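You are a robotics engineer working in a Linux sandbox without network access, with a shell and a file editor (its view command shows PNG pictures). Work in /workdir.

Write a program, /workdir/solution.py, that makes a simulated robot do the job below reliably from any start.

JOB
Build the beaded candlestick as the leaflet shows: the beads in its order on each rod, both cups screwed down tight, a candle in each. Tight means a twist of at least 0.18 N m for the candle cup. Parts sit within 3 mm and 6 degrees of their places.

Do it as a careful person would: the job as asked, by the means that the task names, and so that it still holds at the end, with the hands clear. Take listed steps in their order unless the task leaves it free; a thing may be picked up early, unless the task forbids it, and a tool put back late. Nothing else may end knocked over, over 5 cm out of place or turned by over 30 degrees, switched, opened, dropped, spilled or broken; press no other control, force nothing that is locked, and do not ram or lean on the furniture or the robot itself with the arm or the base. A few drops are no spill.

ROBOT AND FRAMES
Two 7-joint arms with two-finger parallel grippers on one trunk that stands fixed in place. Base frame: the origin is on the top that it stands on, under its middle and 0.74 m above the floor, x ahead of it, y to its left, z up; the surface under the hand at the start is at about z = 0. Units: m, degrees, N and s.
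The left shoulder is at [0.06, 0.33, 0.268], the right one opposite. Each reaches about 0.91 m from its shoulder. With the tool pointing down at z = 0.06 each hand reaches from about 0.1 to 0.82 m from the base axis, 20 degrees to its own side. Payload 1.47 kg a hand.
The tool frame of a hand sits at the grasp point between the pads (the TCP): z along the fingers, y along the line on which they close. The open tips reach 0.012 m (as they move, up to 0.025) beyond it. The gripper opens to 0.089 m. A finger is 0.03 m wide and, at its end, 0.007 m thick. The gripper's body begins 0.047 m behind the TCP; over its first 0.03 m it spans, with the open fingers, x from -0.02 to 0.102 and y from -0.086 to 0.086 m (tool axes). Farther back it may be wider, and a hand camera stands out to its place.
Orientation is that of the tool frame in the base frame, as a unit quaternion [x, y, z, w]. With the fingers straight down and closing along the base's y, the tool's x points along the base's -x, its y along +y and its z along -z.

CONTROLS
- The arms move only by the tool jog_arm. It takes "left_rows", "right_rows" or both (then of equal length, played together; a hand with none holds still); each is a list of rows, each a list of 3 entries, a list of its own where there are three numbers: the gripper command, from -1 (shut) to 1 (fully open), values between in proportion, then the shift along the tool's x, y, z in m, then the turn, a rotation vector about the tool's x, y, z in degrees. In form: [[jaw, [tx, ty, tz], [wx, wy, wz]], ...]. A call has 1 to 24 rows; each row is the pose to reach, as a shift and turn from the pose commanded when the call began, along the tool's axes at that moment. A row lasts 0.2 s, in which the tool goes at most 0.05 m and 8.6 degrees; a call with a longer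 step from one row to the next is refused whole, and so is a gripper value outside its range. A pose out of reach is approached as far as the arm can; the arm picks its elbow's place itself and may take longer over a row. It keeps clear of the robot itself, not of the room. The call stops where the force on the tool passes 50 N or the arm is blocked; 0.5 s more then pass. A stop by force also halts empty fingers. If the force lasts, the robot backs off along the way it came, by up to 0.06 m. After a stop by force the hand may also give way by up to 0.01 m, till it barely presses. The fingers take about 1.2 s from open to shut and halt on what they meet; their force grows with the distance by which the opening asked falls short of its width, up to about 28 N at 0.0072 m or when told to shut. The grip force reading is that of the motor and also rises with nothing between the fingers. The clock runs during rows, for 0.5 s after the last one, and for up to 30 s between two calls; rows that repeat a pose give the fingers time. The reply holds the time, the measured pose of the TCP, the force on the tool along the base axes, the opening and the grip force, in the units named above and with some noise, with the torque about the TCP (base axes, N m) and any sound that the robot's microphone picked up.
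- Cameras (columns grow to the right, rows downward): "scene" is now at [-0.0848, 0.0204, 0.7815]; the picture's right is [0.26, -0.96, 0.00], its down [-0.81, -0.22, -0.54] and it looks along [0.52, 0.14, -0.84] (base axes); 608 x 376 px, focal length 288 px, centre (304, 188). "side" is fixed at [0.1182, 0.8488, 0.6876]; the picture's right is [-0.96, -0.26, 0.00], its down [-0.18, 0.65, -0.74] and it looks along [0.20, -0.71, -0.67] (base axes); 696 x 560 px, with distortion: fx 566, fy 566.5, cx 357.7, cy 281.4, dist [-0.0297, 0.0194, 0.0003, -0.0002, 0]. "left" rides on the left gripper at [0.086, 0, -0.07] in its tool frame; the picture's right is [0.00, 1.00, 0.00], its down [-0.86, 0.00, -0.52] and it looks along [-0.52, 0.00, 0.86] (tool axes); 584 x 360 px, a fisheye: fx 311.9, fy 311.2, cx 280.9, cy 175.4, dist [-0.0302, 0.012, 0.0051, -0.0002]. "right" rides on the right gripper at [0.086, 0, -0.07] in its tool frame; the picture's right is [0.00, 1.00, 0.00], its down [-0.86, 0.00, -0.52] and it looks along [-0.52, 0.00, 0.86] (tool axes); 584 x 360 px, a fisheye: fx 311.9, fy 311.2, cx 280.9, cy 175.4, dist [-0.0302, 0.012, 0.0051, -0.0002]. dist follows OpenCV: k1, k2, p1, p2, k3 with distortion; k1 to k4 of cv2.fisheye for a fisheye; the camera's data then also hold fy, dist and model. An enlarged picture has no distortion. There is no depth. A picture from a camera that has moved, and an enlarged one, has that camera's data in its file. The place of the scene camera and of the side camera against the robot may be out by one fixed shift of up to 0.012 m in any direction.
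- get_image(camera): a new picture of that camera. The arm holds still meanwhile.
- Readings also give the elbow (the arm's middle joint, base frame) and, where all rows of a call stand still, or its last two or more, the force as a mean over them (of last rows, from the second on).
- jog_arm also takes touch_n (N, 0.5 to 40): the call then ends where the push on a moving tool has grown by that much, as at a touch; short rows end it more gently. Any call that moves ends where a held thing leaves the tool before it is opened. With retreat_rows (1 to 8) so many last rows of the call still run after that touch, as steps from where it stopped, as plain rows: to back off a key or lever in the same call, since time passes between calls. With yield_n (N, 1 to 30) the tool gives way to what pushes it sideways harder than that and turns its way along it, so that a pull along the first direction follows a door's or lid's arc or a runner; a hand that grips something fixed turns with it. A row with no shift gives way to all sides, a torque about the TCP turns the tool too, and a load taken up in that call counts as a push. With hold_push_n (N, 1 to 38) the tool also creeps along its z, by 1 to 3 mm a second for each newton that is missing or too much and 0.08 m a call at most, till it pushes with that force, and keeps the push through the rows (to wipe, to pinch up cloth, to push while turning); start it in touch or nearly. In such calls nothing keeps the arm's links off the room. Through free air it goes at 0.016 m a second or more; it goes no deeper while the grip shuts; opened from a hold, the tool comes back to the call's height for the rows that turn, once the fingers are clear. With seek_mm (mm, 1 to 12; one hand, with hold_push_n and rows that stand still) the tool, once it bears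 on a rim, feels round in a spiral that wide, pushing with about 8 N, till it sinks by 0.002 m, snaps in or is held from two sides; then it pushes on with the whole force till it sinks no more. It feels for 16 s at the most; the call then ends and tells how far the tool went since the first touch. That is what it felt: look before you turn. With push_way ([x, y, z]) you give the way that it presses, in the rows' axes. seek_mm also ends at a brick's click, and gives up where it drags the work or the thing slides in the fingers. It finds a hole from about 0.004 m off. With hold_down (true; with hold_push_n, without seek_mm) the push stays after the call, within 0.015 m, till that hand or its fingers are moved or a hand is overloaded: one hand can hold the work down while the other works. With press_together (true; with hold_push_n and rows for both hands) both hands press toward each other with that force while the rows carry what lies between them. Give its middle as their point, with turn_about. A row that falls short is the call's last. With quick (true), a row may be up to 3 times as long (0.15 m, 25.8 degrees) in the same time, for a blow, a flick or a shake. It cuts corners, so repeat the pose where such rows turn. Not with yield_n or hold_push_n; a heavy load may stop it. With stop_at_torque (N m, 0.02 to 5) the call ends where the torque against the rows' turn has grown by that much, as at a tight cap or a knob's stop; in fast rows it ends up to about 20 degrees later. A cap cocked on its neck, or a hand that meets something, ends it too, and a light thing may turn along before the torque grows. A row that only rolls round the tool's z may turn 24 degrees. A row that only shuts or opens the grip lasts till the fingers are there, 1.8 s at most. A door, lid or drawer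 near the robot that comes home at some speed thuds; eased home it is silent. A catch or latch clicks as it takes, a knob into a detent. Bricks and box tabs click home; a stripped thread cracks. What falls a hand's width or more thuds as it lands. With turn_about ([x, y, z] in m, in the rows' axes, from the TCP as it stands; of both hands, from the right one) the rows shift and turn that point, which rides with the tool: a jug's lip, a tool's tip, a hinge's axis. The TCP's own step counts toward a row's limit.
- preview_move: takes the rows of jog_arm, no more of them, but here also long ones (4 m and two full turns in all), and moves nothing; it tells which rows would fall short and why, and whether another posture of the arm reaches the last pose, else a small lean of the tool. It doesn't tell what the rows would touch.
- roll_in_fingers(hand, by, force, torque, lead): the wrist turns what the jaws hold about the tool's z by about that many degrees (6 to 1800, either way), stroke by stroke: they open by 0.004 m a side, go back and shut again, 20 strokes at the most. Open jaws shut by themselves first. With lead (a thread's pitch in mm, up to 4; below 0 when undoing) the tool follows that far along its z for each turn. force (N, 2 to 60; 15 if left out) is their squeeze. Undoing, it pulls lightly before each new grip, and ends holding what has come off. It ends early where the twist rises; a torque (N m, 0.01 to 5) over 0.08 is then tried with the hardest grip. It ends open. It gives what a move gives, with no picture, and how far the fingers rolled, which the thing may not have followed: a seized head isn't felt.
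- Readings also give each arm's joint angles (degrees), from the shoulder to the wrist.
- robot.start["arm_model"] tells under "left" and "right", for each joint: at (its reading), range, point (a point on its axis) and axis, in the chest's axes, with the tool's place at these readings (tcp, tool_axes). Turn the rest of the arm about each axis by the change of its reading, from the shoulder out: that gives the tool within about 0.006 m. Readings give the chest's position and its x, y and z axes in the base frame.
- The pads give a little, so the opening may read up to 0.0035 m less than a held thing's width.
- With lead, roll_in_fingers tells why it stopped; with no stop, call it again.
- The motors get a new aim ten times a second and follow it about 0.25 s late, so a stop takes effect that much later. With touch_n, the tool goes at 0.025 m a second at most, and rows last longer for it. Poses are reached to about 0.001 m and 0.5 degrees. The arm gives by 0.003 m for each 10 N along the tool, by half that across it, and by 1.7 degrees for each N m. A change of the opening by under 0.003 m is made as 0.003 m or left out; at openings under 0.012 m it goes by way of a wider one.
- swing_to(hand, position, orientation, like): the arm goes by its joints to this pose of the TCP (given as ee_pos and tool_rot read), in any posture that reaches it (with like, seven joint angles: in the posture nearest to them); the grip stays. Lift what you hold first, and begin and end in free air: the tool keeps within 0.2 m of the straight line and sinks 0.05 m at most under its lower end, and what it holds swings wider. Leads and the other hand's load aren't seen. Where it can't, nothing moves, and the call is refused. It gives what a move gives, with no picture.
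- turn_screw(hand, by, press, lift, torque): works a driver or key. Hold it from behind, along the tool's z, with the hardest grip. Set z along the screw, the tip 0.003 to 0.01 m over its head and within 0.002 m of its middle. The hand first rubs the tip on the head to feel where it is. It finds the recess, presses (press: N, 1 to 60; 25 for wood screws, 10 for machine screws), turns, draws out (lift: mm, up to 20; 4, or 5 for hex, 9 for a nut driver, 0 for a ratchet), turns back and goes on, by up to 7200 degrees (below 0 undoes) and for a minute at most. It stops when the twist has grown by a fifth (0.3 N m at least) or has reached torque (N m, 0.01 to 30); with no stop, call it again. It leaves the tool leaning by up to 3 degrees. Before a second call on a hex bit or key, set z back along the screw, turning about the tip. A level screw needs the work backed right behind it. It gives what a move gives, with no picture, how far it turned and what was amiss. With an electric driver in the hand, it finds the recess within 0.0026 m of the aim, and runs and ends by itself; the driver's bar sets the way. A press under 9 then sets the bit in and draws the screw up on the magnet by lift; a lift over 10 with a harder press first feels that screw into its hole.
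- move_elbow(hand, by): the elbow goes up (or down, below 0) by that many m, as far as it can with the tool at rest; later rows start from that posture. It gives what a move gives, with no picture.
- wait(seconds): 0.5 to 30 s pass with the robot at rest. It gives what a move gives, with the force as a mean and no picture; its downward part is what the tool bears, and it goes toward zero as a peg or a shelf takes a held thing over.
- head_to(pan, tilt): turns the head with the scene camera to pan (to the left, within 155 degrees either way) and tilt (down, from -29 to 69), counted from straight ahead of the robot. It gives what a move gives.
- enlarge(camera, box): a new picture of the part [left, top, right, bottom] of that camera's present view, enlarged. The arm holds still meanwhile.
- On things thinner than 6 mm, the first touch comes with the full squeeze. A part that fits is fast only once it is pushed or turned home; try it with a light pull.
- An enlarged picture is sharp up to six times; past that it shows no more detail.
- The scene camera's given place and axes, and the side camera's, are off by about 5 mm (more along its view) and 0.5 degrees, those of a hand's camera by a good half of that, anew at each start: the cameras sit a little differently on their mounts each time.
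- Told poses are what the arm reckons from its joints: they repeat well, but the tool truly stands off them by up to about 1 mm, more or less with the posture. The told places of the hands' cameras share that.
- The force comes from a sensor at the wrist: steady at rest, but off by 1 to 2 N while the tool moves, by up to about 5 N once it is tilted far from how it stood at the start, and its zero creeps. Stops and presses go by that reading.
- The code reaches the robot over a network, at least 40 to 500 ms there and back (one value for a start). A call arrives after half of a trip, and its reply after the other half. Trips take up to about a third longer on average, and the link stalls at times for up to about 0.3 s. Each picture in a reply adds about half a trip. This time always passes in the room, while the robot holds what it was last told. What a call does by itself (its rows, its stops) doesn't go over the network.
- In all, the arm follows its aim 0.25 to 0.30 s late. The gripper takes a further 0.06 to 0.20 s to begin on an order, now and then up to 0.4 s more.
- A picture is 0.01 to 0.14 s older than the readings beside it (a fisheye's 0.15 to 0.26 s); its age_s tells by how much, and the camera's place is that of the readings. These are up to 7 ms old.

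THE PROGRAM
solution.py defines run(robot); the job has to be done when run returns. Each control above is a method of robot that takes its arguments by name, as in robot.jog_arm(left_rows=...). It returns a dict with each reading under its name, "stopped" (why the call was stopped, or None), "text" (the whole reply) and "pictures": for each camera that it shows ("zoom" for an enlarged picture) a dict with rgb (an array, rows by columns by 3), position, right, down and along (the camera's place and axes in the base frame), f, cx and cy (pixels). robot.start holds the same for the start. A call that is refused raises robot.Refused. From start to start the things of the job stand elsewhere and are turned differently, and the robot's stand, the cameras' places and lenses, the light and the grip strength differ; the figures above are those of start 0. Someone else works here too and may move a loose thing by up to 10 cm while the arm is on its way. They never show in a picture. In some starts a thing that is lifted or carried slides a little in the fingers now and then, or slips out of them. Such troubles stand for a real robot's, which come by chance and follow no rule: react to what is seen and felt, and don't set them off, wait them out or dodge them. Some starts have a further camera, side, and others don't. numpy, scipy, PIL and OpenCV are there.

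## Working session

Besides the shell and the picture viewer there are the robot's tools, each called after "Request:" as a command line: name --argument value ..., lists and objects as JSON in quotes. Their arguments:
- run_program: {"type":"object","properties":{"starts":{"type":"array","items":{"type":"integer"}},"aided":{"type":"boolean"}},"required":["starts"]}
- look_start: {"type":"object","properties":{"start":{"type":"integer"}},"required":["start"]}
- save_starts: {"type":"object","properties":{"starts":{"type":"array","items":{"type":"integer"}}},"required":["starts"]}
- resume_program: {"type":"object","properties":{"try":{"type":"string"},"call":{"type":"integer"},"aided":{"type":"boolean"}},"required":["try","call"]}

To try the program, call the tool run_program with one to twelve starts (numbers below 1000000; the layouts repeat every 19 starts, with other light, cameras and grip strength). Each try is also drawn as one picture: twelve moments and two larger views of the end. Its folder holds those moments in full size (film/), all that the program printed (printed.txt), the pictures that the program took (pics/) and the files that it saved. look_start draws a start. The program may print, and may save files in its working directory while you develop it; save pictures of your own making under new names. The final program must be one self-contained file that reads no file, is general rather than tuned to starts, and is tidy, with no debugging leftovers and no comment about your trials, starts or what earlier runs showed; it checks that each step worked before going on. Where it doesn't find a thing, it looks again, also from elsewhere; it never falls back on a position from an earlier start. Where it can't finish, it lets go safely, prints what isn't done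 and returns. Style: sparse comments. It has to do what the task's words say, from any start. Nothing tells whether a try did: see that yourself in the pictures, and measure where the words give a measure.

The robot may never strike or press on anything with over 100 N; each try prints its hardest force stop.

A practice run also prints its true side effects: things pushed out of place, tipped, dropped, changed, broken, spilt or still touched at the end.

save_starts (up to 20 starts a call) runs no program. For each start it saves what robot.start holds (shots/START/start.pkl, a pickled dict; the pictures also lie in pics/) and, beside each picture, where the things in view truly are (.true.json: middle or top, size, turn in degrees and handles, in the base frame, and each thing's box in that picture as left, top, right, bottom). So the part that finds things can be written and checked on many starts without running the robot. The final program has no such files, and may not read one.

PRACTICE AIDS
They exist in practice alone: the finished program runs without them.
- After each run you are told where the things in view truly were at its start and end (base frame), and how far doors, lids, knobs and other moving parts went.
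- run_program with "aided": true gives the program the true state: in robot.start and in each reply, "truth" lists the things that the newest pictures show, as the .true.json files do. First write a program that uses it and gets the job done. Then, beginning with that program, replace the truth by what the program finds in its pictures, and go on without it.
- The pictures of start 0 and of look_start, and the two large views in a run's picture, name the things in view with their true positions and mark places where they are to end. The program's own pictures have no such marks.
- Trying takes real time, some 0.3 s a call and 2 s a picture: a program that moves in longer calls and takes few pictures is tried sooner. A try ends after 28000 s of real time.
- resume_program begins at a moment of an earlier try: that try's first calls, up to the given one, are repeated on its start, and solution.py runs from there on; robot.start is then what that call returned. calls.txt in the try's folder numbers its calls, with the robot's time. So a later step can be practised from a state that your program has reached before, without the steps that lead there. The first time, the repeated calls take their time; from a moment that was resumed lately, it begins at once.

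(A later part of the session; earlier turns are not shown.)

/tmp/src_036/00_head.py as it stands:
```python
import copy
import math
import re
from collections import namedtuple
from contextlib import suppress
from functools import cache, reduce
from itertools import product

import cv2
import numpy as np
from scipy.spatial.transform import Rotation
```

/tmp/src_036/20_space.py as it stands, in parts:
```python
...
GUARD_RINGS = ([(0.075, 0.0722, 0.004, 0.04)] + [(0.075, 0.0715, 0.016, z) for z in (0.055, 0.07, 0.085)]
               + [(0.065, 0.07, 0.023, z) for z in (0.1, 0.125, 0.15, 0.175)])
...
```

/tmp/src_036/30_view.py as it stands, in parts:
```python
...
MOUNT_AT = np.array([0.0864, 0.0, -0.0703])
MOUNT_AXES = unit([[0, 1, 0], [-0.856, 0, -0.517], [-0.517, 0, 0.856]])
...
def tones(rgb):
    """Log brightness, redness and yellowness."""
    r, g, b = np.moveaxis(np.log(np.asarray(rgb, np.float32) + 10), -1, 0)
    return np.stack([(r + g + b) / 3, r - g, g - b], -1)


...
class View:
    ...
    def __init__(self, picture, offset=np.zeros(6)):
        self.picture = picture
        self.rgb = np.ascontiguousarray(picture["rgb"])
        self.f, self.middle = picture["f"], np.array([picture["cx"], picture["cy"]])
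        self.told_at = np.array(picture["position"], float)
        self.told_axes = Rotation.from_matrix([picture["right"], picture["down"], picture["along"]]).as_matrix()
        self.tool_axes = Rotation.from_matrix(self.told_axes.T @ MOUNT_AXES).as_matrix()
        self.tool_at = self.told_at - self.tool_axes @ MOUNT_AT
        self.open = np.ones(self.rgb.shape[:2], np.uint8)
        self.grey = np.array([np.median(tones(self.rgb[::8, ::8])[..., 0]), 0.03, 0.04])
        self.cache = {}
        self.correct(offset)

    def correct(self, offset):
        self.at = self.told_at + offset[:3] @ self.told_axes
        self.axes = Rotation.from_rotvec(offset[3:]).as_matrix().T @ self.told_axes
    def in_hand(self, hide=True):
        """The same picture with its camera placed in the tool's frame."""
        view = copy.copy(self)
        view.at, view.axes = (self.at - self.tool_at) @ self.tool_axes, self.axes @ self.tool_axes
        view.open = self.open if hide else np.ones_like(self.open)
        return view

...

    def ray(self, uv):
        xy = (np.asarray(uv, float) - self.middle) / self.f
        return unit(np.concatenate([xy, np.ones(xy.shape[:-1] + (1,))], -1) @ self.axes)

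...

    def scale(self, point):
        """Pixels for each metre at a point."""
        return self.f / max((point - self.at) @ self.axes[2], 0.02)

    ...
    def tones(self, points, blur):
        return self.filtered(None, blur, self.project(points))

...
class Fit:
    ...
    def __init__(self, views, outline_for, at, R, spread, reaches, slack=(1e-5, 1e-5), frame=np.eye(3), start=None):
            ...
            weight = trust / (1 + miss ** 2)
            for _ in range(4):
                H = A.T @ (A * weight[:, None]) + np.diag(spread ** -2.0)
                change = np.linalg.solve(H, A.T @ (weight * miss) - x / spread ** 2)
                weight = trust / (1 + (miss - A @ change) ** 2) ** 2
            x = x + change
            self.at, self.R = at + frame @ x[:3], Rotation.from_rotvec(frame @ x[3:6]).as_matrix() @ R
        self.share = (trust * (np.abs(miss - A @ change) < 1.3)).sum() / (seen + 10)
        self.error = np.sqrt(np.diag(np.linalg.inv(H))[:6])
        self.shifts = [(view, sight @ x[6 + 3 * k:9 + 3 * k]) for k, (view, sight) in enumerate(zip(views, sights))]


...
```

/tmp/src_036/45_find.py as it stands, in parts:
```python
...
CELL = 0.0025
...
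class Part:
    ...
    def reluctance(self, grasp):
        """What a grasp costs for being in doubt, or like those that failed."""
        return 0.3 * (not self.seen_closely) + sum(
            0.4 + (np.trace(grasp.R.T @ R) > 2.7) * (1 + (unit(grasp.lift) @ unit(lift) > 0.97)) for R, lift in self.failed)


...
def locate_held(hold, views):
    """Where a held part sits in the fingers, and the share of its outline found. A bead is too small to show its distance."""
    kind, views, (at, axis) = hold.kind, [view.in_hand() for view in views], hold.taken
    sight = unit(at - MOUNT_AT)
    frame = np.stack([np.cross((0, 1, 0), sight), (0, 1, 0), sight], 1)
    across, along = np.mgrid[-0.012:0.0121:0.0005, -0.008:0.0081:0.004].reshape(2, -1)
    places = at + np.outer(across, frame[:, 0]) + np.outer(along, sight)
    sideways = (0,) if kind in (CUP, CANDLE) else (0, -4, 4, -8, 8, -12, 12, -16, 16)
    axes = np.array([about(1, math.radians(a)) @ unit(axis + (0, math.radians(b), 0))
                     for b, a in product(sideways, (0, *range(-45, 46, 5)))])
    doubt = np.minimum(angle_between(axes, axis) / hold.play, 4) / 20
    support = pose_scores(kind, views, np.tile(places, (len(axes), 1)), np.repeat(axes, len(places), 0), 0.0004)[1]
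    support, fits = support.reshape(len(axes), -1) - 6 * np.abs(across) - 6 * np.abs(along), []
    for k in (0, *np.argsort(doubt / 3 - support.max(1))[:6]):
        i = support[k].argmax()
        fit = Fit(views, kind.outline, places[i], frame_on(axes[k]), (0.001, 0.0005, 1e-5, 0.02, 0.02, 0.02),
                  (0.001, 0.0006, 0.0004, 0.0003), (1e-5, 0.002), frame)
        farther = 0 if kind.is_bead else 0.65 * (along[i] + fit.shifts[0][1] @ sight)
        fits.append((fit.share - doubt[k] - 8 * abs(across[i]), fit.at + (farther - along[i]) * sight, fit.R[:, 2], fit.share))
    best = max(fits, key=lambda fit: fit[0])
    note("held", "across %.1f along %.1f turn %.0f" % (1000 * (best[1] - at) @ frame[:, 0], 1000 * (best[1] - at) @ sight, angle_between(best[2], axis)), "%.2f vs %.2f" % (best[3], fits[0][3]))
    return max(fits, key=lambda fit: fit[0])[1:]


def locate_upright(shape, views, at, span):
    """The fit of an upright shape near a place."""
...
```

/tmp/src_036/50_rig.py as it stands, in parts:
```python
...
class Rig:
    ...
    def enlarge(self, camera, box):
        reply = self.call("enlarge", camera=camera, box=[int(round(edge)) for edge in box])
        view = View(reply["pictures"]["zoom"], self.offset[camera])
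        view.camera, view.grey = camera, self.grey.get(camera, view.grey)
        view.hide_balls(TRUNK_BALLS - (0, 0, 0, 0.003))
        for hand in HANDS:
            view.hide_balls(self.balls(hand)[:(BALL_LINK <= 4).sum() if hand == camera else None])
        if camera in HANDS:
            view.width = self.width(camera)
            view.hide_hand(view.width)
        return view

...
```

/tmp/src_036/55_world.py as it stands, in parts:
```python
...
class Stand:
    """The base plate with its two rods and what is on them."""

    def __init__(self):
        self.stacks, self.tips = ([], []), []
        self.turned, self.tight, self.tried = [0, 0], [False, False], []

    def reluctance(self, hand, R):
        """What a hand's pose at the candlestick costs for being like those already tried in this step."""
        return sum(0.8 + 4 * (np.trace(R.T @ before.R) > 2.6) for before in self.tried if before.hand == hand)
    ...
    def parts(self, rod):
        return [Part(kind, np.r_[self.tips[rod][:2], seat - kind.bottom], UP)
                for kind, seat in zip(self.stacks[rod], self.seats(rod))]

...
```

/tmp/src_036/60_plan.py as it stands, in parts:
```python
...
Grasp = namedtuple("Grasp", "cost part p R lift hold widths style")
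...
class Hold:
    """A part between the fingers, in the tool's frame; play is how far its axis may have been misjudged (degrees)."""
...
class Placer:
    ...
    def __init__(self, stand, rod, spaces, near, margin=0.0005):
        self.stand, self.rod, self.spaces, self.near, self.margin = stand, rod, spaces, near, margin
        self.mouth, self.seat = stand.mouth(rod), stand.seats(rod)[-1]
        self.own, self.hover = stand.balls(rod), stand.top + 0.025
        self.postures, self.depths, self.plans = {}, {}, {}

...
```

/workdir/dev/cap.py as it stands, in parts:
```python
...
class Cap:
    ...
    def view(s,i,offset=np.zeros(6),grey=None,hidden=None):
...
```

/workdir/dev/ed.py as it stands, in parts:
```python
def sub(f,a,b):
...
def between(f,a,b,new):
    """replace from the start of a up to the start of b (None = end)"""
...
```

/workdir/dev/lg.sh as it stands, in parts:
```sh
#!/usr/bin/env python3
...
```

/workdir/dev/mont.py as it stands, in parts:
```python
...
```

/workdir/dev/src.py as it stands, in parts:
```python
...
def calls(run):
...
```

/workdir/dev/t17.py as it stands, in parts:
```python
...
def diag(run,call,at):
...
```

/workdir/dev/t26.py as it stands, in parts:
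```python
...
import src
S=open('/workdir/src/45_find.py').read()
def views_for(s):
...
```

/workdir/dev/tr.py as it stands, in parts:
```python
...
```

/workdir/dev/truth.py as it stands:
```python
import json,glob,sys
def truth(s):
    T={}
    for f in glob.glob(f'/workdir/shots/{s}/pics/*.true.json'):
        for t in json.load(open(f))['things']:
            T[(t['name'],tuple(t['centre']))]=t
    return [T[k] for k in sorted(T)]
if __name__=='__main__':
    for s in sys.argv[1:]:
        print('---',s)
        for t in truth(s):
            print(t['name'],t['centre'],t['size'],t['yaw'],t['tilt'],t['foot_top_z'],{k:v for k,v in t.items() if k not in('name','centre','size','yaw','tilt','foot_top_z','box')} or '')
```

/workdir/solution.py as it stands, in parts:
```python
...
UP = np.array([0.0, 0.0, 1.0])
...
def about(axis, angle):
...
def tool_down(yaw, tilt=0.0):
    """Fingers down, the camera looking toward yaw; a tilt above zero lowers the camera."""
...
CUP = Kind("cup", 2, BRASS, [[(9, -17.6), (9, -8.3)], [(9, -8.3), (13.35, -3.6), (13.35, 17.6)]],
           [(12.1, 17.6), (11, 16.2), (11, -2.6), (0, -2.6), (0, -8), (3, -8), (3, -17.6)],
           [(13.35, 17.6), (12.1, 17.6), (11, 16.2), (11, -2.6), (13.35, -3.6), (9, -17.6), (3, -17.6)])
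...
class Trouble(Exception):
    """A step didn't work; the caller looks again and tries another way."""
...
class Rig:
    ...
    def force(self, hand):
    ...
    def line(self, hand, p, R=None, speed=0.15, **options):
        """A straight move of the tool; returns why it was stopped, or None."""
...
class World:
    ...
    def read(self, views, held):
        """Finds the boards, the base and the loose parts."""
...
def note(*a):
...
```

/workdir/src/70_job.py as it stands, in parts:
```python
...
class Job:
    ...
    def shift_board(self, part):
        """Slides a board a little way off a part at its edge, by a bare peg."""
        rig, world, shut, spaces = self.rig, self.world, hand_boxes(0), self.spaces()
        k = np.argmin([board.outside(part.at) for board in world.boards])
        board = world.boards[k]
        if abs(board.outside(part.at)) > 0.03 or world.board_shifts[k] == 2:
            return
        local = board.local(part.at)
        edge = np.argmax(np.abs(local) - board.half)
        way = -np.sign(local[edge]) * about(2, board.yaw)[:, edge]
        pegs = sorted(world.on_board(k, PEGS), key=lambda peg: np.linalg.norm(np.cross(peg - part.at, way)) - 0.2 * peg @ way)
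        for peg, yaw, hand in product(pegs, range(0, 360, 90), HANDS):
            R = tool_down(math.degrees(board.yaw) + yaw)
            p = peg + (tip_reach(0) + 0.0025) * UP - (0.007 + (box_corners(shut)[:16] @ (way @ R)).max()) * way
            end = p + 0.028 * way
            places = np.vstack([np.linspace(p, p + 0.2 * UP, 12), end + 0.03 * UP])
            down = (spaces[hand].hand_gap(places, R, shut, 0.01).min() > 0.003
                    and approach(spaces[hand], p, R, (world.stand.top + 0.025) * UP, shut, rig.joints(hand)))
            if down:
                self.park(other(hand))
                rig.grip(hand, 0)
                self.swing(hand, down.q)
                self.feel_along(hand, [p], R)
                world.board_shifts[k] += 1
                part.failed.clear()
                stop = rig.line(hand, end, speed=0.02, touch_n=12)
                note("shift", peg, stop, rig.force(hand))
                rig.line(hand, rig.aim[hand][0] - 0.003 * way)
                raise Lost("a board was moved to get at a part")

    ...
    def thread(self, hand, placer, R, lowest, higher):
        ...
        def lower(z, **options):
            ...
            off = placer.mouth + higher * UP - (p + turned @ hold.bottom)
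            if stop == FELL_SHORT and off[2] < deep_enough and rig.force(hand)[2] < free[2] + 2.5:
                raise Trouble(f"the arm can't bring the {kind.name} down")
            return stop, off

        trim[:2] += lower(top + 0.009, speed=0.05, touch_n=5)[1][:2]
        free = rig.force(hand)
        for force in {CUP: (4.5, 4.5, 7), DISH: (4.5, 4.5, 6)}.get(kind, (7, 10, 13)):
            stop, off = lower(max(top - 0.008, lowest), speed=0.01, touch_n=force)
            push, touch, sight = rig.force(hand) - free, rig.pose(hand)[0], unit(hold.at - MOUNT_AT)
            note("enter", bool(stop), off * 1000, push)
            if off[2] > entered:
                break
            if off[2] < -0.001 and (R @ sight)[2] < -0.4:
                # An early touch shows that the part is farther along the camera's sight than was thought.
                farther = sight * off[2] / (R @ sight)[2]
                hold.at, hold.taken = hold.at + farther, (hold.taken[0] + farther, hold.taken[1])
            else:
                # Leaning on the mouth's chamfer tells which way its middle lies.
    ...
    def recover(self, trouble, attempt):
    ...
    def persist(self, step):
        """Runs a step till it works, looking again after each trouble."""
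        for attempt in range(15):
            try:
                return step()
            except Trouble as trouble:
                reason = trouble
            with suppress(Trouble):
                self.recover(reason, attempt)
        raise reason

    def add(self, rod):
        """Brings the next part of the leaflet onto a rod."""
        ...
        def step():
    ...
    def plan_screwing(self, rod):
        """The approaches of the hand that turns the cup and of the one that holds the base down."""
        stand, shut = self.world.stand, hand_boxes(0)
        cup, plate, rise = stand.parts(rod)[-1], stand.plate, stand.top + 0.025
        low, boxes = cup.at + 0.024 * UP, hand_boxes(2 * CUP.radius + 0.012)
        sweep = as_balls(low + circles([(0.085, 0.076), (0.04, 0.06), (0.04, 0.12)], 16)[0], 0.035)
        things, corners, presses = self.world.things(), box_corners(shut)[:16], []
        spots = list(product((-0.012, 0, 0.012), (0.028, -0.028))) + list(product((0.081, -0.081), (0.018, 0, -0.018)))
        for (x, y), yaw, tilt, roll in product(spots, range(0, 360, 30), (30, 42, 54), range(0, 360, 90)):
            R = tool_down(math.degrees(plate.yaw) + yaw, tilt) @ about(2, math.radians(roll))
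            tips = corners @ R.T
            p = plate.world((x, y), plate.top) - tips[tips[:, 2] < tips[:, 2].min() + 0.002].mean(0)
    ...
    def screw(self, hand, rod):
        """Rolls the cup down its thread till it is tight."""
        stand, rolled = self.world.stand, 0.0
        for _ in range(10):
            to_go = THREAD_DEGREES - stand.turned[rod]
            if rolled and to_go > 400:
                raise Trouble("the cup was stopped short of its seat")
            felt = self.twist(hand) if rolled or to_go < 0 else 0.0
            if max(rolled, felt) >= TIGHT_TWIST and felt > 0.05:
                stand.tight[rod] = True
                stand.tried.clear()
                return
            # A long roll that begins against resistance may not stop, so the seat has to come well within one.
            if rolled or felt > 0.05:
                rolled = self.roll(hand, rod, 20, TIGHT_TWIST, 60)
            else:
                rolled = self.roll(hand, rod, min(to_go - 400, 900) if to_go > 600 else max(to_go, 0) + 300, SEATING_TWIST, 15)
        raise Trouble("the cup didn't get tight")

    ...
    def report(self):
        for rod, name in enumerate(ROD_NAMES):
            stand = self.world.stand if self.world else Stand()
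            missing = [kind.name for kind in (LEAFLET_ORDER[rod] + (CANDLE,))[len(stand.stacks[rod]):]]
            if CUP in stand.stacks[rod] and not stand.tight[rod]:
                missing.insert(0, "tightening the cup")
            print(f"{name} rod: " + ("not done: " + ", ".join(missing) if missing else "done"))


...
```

View /workdir/runs/036_start49/film.png

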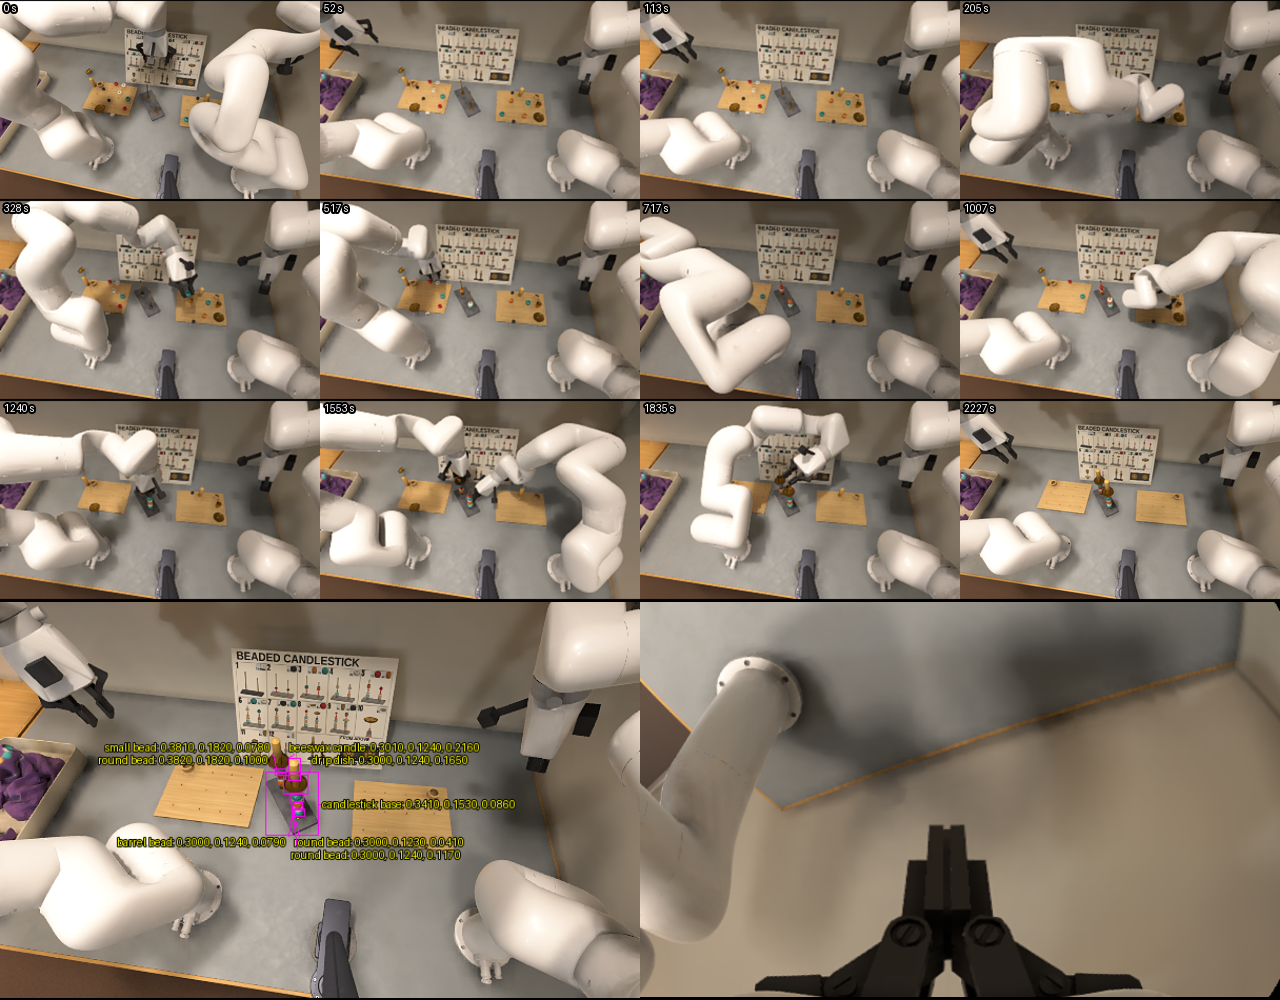

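```bash
cd /workdir; export OMP_NUM_THREADS=1 OPENBLAS_NUM_THREADS=1; cat > dev/t71.py <<'E'
import sys; sys.path.insert(0,'/workdir/dev')
from src import *
for run in sys.argv[1:]:
    C=calls(run); last=None; out=[]
    for i,(n,k,r) in enumerate(C):
        B=[t for t in r.get('truth',[]) if 'base' in t['name']]
        if not B: continue
        b=np.r_[B[0]['centre'][:2],B[0]['yaw']]
        if last is not None and (np.linalg.norm((b-last)[:2])>0.0012 or abs(b[2]-last[2])>1):
            out.append('%d:%s %s'%(i,n[:4],np.round((b-last)*(1000,1000,1)).astype(int).tolist())); last=b
        if last is None: last=b
    print(run,'; '.join(out))
E
python3 dev/t71.py 036_start{49,50,52,62,55,67}
```

```text
036_start49 141:jog_ [-1, 1, 0]; 597:roll [1, 2, 1]; 598:roll [1, 1, 0]; 696:roll [-1, 3, -1]
036_start50 389:jog_ [1, 1, 1]; 518:jog_ [-1, 1, 0]; 544:roll [-1, 1, -2]; 686:roll [1, 2, 0]
036_start52 624:roll [0, 2, -1]; 625:roll [1, 1, -1]; 714:roll [0, 2, 0]
036_start62 656:jog_ [1, 1, 0]; 678:roll [0, 2, -1]; 831:roll [1, 2, -1]
036_start55 215:jog_ [-1, -1, 0]; 311:jog_ [-1, -1, 0]; 538:roll [2, 0, -1]; 546:jog_ [-1, -1, 0]
036_start67 347:jog_ [-1, 1, 0]; 429:jog_ [1, 1, -1]; 505:jog_ [-1, 1, 0]; 529:roll [1, -1, 0]; 612:roll [1, 2, 1]; 614:roll [0, 2, 1]
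```

```bash
cd /workdir; export OMP_NUM_THREADS=1 OPENBLAS_NUM_THREADS=1; dev/lg.sh 036_start50 560 625 | cut -c1-200; echo; dev/lg.sh 036_start70 478 540 | cut -c1-200; python3 dev/tr.py 036_start50 570 576 right dish;  python3 dev/tr.py 036_start70 488 494 left dish
```

```text
569 seen dish [.282 -.224 .014] [0. 0. 1.] d [.657 -.089 -.14] edges 0.80 colour 0.95
571 down [-.177 -.07 .482] [-0.3 0.1 0.4] hold [-.009 0. .019] [.174 0. -.985]
572 grip .055 [-0.3 -0.2 0.7]
573 stopped jog_arm stopped in row 3 (right hand): the held thing left the tool; the commanded pose is now the meas
573 TEXT stopped in row 3 (right hand): the held thing left the tool; the commanded pose is now the measured one
574 TROUBLE the dish slipped out of the fingers
615 survey tips [array([.294, .107, .172]), array([.366, .176, .136])] 4 weak []
615 grasp dish right at [.284 -.223 .014] [0. 0. 1.] cost 1.27 z [-.15 -.087 -.985] True
621 seen dish [.284 -.223 .015] [0. 0. 1.] d [.198 .231 .591] edges 0.60 colour 0.95
623 down [-.498 -.492 .442] [-0.4 0.2 0.5] hold [-.009 0. .019] [.174 0. -.985]
624 grip .054 [-0.5 0.2 0.9]

487 seen dish [.208 -.204 .013] [0. 0. 1.] d [-.655 -2.0 -.686] edges 0.80 colour 0.95
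489 down [-.064 -.3 -.172] [0.3 0.5 0.8] hold [-.009 0. .019] [.174 0. -.985]
490 grip .053 [0.4 0.4 1.]
491 stopped jog_arm stopped in row 2 (left hand): the held thing left the tool; the commanded pose is now the measu
491 TEXT stopped in row 2 (left hand): the held thing left the tool; the commanded pose is now the measured one
492 TROUBLE the dish slipped out of the fingers
532 survey tips [array([.187, .198 , .172]), array([.243, .115, .136])] 7 weak [('cup', [0.32, .542, .023], 0.36)]
532 grasp dish left at [.208 -.203 .014] [0. 0. 1.] cost 1.21 z [-.045 -.168 -.985] True
540 seen dish [.208 -.204 .013] [0. 0. 1.] d [-.311 -1.5 -.874] edges 0.83 colour 0.95
570 jog_a p [277. -226.6 83.7] F [-.4, .4, .3] w 62.8 | [.366, .177, .129] tilt 0 loc [-266. 306. -92.] | B [.329, .143] 43.0 0
571 jog_a p [276.8 -226.4 34.4] F [-.3, .1, .4] w 62.8 | [.366, .177, .129] tilt 0 loc [-258. 306. -140.] | B [.329, .143] 43.0 0
572 jog_a p [276.9 -226.6 34.5] F [-.3, -.2, .7] w 55.0 | [.366, .177, .129] tilt 0 loc [-258. 306. -140.] | B [.329, .143] 43.0 0
573 jog_a p [276.9 -226.4 105. ] F [-.3, .1, .4] w 3.9 | [.366, .177, .129] tilt 0 loc [-271. 305. -72.] | B [.329, .143] 43.0 0 STOP
574 jog_a p [276.6 -226.3 104.7] F [-.3, .1, .5] w 62.4 | [.366, .177, .129] tilt 0 loc [-271. 305. -72.] | B [.329, .143] 43.0 0
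575 jog_a p [276.8 -226.8 217.2] F [-.2, .4, .3] w 62.4 | [.366, .177, .129] tilt 0 loc [-290. 305. 40.] | B [.329, .143] 43.0 0
576 swing p [321.6 -328.2 297.7] F [.0, .1, -.1] w 62.4 | [.366, .177, .129] tilt 0 loc [507. -169. -5.] | B [.329, .143] 43.0 0
488 jog_a p [207.6 -205.9 83.5] F [.6, .8, .7] w 63.4 | [.203, .534, .014] tilt 0 loc [-715. 195. -53.] | B [.215, .16] -56.0 0
489 jog_a p [206.9 -209.5 33.2] F [.3, .5, .8] w 63.4 | [.203, .534, .014] tilt 0 loc [-710. 195. -105.] | B [.215, .16] -56.0 0
490 jog_a p [206.9 -209.4 33.5] F [.4, .4, 1.0] w 53.1 | [.203, .534, .014] tilt 0 loc [-710. 195. -104.] | B [.215, .16] -56.0 0
491 jog_a p [207.2 -209.2 80.6] F [.4, .4, .6] w 31.4 | [.203, .534, .014] tilt 0 loc [-718. 195. -59.] | B [.215, .16] -56.0 0 STOP
492 jog_a p [207.3 -209.3 80.7] F [.2, .6, .7] w 62.7 | [.203, .534, .014] tilt 0 loc [-718. 196. -59.] | B [.215, .16] -56.0 0
493 jog_a p [207.4 -208.9 217.5] F [.4, .7, .8] w 62.7 | [.203, .534, .014] tilt 0 loc [-741. 196. 76.] | B [.215, .16] -56.0 0
494 swing p [359.3 191.3 290.5] F [.2, .8, .7] w 62.7 | [.203, .534, .014] tilt 0 loc [-416. 205. 58.] | B [.215, .16] -56.0 0
```

```bash
cd /workdir; grep -l Traceback runs/0[23]*/log.txt; python3 - <<'E'
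import sys; sys.path.insert(0,'dev')
from ed import *
sub('src/70_job.py','''                stop = rig.line(hand, end, speed=0.02, touch_n=12)
                note("shift", peg, stop, rig.force(hand))
''','''                rig.line(hand, end, speed=0.02, touch_n=12)
                note("shift", peg, rig.force(hand))
''')
sub('src/70_job.py','''            stop, off = lower(max(top - 0.008, lowest), speed=0.01, touch_n=force)
''','''            off = lower(max(top - 0.008, lowest), speed=0.01, touch_n=force)[1]
''')
sub('src/70_job.py','''note("enter", bool(stop), off''','''note("enter", off''')
between('src/45_find.py','''    best = max(fits, key=lambda fit: fit[0])
''','''    return max(fits, key=lambda fit: fit[0])[1:]''','')
E
cat > dev/final.py <<'E'
"""Builds the final solution.py from src, and lists what looks unused."""
import ast,glob,re,collections
text=''.join(open(f).read() for f in sorted(glob.glob('/workdir/src/*.py')))
text=''.join(l for l in text.splitlines(True) if not re.match(r'\s*note\(',l))
tree=ast.parse(text)
open('/workdir/solution.py','w').write(text)
loads=collections.Counter(); stores=collections.Counter()
for n in ast.walk(tree):
    if isinstance(n,ast.Name): (loads if isinstance(n.ctx,ast.Load) else stores)[n.id]+=1
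    elif isinstance(n,ast.Attribute): (loads if isinstance(n.ctx,ast.Load) else stores)['.'+n.attr]+=1
    elif isinstance(n,(ast.FunctionDef,ast.ClassDef)): stores['def '+n.name]+=1
    elif isinstance(n,ast.alias): stores[(n.asname or n.name)]+=1
for k in stores:
    if k.startswith('def '):
        if not loads[k[4:]] and not loads['.'+k[4:]] and '__' not in k: print('unused',k)
    elif not loads[k] and not loads['.'+k] and k!='_': print('unused',k)
for f in ast.walk(tree):
    if isinstance(f,ast.FunctionDef):
        l={n.id for n in ast.walk(f) if isinstance(n,ast.Name) and isinstance(n.ctx,ast.Load)}
        s={n.id for n in ast.walk(f) if isinstance(n,ast.Name) and isinstance(n.ctx,ast.Store)}|{a.arg for a in f.args.args}
        for k in s-l-{'_','self'}: print('unused local',f.name,k)
import builtins
names={n.id for n in ast.walk(tree) if isinstance(n,ast.Name) and isinstance(n.ctx,ast.Load)}
known={k[4:] if k.startswith('def ') else k for k in stores}|{a.arg for n in ast.walk(tree) if isinstance(n,ast.arguments) for a in n.args+[x for x in (n.vararg,n.kwarg) if x]}|{n.name for n in ast.walk(tree) if isinstance(n,ast.ExceptHandler)}|set(dir(builtins))
print('undefined',names-known); print(len(text.splitlines()),'lines; longest',max(map(len,text.splitlines())))
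E
python3 dev/final.py; grep -n "#" solution.py | grep -v -- "------"
```

```text
unused def on_level
unused .picture
unused .error
unused .camera
unused .rod
unused local plan_screwing rise
undefined set()
2377 lines; longest 139
21:# With the upper arm farther back than this, swing_to may choose another posture than the one asked for.
108:# link, x, y, z, radius; the left arm mirrors y
157:# The robot's own guard halts a hand well short of the shoulder posts: rings of balls (x, radius, ball, height).
301:        # Near the ends of their ranges the last joint and the elbow make the robot shift the elbow by itself.
1220:            # Long legs that turn a held thing over may be taken by a detour, which doesn't mind the room.
1668:    # getting about
1779:    # looking
1877:    # taking parts
1904:        # A small shift is the survey's own error, which the neighbours share.
2038:    # putting parts on
2111:                # An early touch shows that the part is farther along the camera's sight than was thought.
2115:                # Leaning on the mouth's chamfer tells which way its middle lies.
2214:    # screwing the cups down
2293:            # A long roll that begins against resistance may not stop, so the seat has to come well within one.
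```

```bash
cd /workdir; python3 - <<'E'
import sys; sys.path.insert(0,'dev')
from ed import *
between('src/30_view.py','    def ray(self, uv):','    def scale(self, point):','')
sub('src/30_view.py','        self.picture = picture\n','')
sub('src/30_view.py','        self.error = np.sqrt(np.diag(np.linalg.inv(H))[:6])\n','')
sub('src/30_view.py','''        self.cache = {}
        self.correct(offset)

    def correct(self, offset):
        self.at =''','''        self.cache = {}
        self.at =''')
sub('src/50_rig.py','view.camera, view.grey = camera, self.grey.get(camera, view.grey)','view.grey = self.grey.get(camera, view.grey)')
sub('src/60_plan.py','self.stand, self.rod, self.spaces, self.near, self.margin = stand, rod, spaces, near, margin','self.stand, self.spaces, self.near, self.margin = stand, spaces, near, margin')
sub('src/70_job.py','cup, plate, rise = stand.parts(rod)[-1], stand.plate, stand.top + 0.025','cup, plate = stand.parts(rod)[-1], stand.plate')
sub('src/55_world.py','"""The base plate with its two rods and what is on them."""','"""The base plate with its two rods and what is on them; tight holds the twist that each cup has stood."""')
sub('src/55_world.py','[0, 0], [False, False], []','[0, 0], [0.0, 0.0], []')
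sub('src/70_job.py','stand.tight[rod] = True','stand.tight[rod] = felt')
sub('src/70_job.py','''            print(f"{name} rod: " + ("not done: " + ", ".join(missing) if missing else "done"))
''','''            if missing:
                print(f"The {name} rod is not done: " + ", ".join(missing))
            else:
                print(f"The {name} rod is done; its cup stood a twist of {stand.tight[rod]:.2f} N m.")
''')
sub('src/00_head.py','import copy\n','''"""Builds the beaded candlestick: finds the parts with the hand cameras, threads them onto the two rods in the
leaflet's order, screws each cup down while the other hand holds the base, and stands a candle in each cup."""

import copy
''')
E
grep -n "\.correct(\|told_at\|told_axes" src/*.py dev/common.py; python3 dev/final.py; sed -n 32,50p src/30_view.py; awk 'length>130' solution.py
```

```text
src/30_view.py:37:        self.told_at = np.array(picture["position"], float)
src/30_view.py:38:        self.told_axes = Rotation.from_matrix([picture["right"], picture["down"], picture["along"]]).as_matrix()
src/30_view.py:39:        self.tool_axes = Rotation.from_matrix(self.told_axes.T @ MOUNT_AXES).as_matrix()
src/30_view.py:40:        self.tool_at = self.told_at - self.tool_axes @ MOUNT_AT
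src/30_view.py:44:        self.at = self.told_at + offset[:3] @ self.told_axes
src/30_view.py:45:        self.axes = Rotation.from_rotvec(offset[3:]).as_matrix().T @ self.told_axes
undefined set()
2370 lines; longest 139
    """An enlarged picture with its camera; offset is the camera's true shift and turn in its own axes."""

    def __init__(self, picture, offset=np.zeros(6)):
        self.rgb = np.ascontiguousarray(picture["rgb"])
        self.f, self.middle = picture["f"], np.array([picture["cx"], picture["cy"]])
        self.told_at = np.array(picture["position"], float)
        self.told_axes = Rotation.from_matrix([picture["right"], picture["down"], picture["along"]]).as_matrix()
        self.tool_axes = Rotation.from_matrix(self.told_axes.T @ MOUNT_AXES).as_matrix()
        self.tool_at = self.told_at - self.tool_axes @ MOUNT_AT
        self.open = np.ones(self.rgb.shape[:2], np.uint8)
        self.grey = np.array([np.median(tones(self.rgb[::8, ::8])[..., 0]), 0.03, 0.04])
        self.cache = {}
        self.at = self.told_at + offset[:3] @ self.told_axes
        self.axes = Rotation.from_rotvec(offset[3:]).as_matrix().T @ self.told_axes

    def in_hand(self, hide=True):
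        """The same picture with its camera placed in the tool's frame."""
        view = copy.copy(self)
        view.at, view.axes = (self.at - self.tool_at) @ self.tool_axes, self.axes @ self.tool_axes
                          for (x, r, ball, z), y in product(GUARD_RINGS, (0.33, -0.33)) for a in np.arange(-2.1, 2.11, 14 * ball)])
        np.add.at(kernel, tuple(np.round(points[:, :2] / CELL).astype(int).T + reach), np.round((ways @ about(2, yaw))[:, 0] ** 2) * 2 - 1)
        scores.append(cv2.filter2D(np.float32((field * np.exp(-2j * yaw)).real), -1, kernel / len(points), borderType=cv2.BORDER_CONSTANT))
                  [0.003, 0.003, height_error] + [0.2 if tried else 0.002] * 3, (0.002, 0.0014, 0.001, 0.0007, 0.0005)[:4 + near], slack)
                options.append(Grasp(cost[i], part, p[i], R, lift / max(lift[2], 0.4), Hold(kind, middles[i], axis), widths, style))
                self.go(hand, [(camera - R @ MOUNT_AT, R, abs(turn) * 0.03) for yaw, turn in product((90, -90), range(-30, 31, 15))
            overs = [over._replace(cost=over.cost + 0.3 * abs(over.q[6]) + stand.reluctance(hand, over.R)) for over in overs if over]
        return max((locate_upright(CUP, views, at + lift * UP, 0.009) for lift in (0, -0.0025, 0.0025)), key=lambda fit: fit.share)
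```

```bash
cd /workdir; python3 - <<'E'
import sys; sys.path.insert(0,'dev')
from ed import *
between('src/30_view.py','        self.told_at = np.array(picture["position"], float)','    def in_hand(self','''        told_at = np.array(picture["position"], float)
        told_axes = Rotation.from_matrix([picture["right"], picture["down"], picture["along"]]).as_matrix()
        self.at, self.axes = told_at + offset[:3] @ told_axes, Rotation.from_rotvec(offset[3:]).as_matrix().T @ told_axes
        self.tool_axes = Rotation.from_matrix(told_axes.T @ MOUNT_AXES).as_matrix()
        self.tool_at = told_at - self.tool_axes @ MOUNT_AT
        self.open = np.ones(self.rgb.shape[:2], np.uint8)
        self.grey = np.array([np.median(tones(self.rgb[::8, ::8])[..., 0]), 0.03, 0.04])
        self.cache = {}

''')
sub('src/20_space.py','''product(GUARD_RINGS, (0.33, -0.33)) for a in np.arange''','''product(GUARD_RINGS, (0.33, -0.33))
                          for a in np.arange''')
sub('src/45_find.py','''        np.add.at(kernel, tuple(np.round(points[:, :2] / CELL).astype(int).T + reach), np.round((ways @ about(2, yaw))[:, 0] ** 2) * 2 - 1)
        scores.append(cv2.filter2D(np.float32((field * np.exp(-2j * yaw)).real), -1, kernel / len(points), borderType=cv2.BORDER_CONSTANT))
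''','''        lengthwise = np.round((ways @ about(2, yaw))[:, 0] ** 2) * 2 - 1
        np.add.at(kernel, tuple(np.round(points[:, :2] / CELL).astype(int).T + reach), lengthwise)
        aligned = np.float32((field * np.exp(-2j * yaw)).real)
        scores.append(cv2.filter2D(aligned, -1, kernel / len(points), borderType=cv2.BORDER_CONSTANT))
''')
sub('src/45_find.py','''[0.2 if tried else 0.002] * 3, (0.002, 0.0014''','''[0.2 if tried else 0.002] * 3,
                  (0.002, 0.0014''')
sub('src/60_plan.py','''                options.append(Grasp(cost[i], part, p[i], R, lift / max(lift[2], 0.4), Hold(kind, middles[i], axis), widths, style))
''','''                hold = Hold(kind, middles[i], axis)
                options.append(Grasp(cost[i], part, p[i], R, lift / max(lift[2], 0.4), hold, widths, style))
''')
sub('src/70_job.py','''abs(turn) * 0.03) for yaw, turn in product((90, -90), range(-30, 31, 15))
                               for R in [tool_down(yaw + turn, -16)]])''','''abs(turn) * 0.03)
                               for yaw, turn in product((90, -90), range(-30, 31, 15)) for R in [tool_down(yaw + turn, -16)]])''')
sub('src/70_job.py','''stand.reluctance(hand, over.R)) for over in overs if over]''','''stand.reluctance(hand, over.R))
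                     for over in overs if over]''')
sub('src/70_job.py','''        return max((locate_upright(CUP, views, at + lift * UP, 0.009) for lift in (0, -0.0025, 0.0025)), key=lambda fit: fit.share)
''','''        fits = [locate_upright(CUP, views, at + lift * UP, 0.009) for lift in (0, -0.0025, 0.0025)]
        return max(fits, key=lambda fit: fit.share)
''')
sub('src/70_job.py','''        """Runs a step till it works, looking again after each trouble."""
        for attempt in range(15):
            try:
                return step()
            except Trouble as trouble:
                reason = trouble
            with suppress(Trouble):
                self.recover(reason, attempt)
        raise reason
''','''        """Runs a step till it works, looking again after each trouble; a fit with nothing to go on counts as one."""
        for attempt in range(15):
            try:
                return step()
            except (Trouble, ValueError) as trouble:
                reason = trouble
            with suppress(Trouble, ValueError):
                self.recover(reason, attempt)
        raise Trouble(reason)
''')
E
python3 dev/final.py; grep -n "note\|truth\|open(\|pickle\|print" solution.py; cp -r src /tmp/src_final1; cp solution.py /tmp/solution_final1.py
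```

```text
undefined set()
2376 lines; longest 130
2363:                print(f"The {name} rod is not done: " + ", ".join(missing))
2365:                print(f"The {name} rod is done; its cup stood a twist of {stand.tight[rod]:.2f} N m.")
2373:        print("Stopped:", trouble)
```

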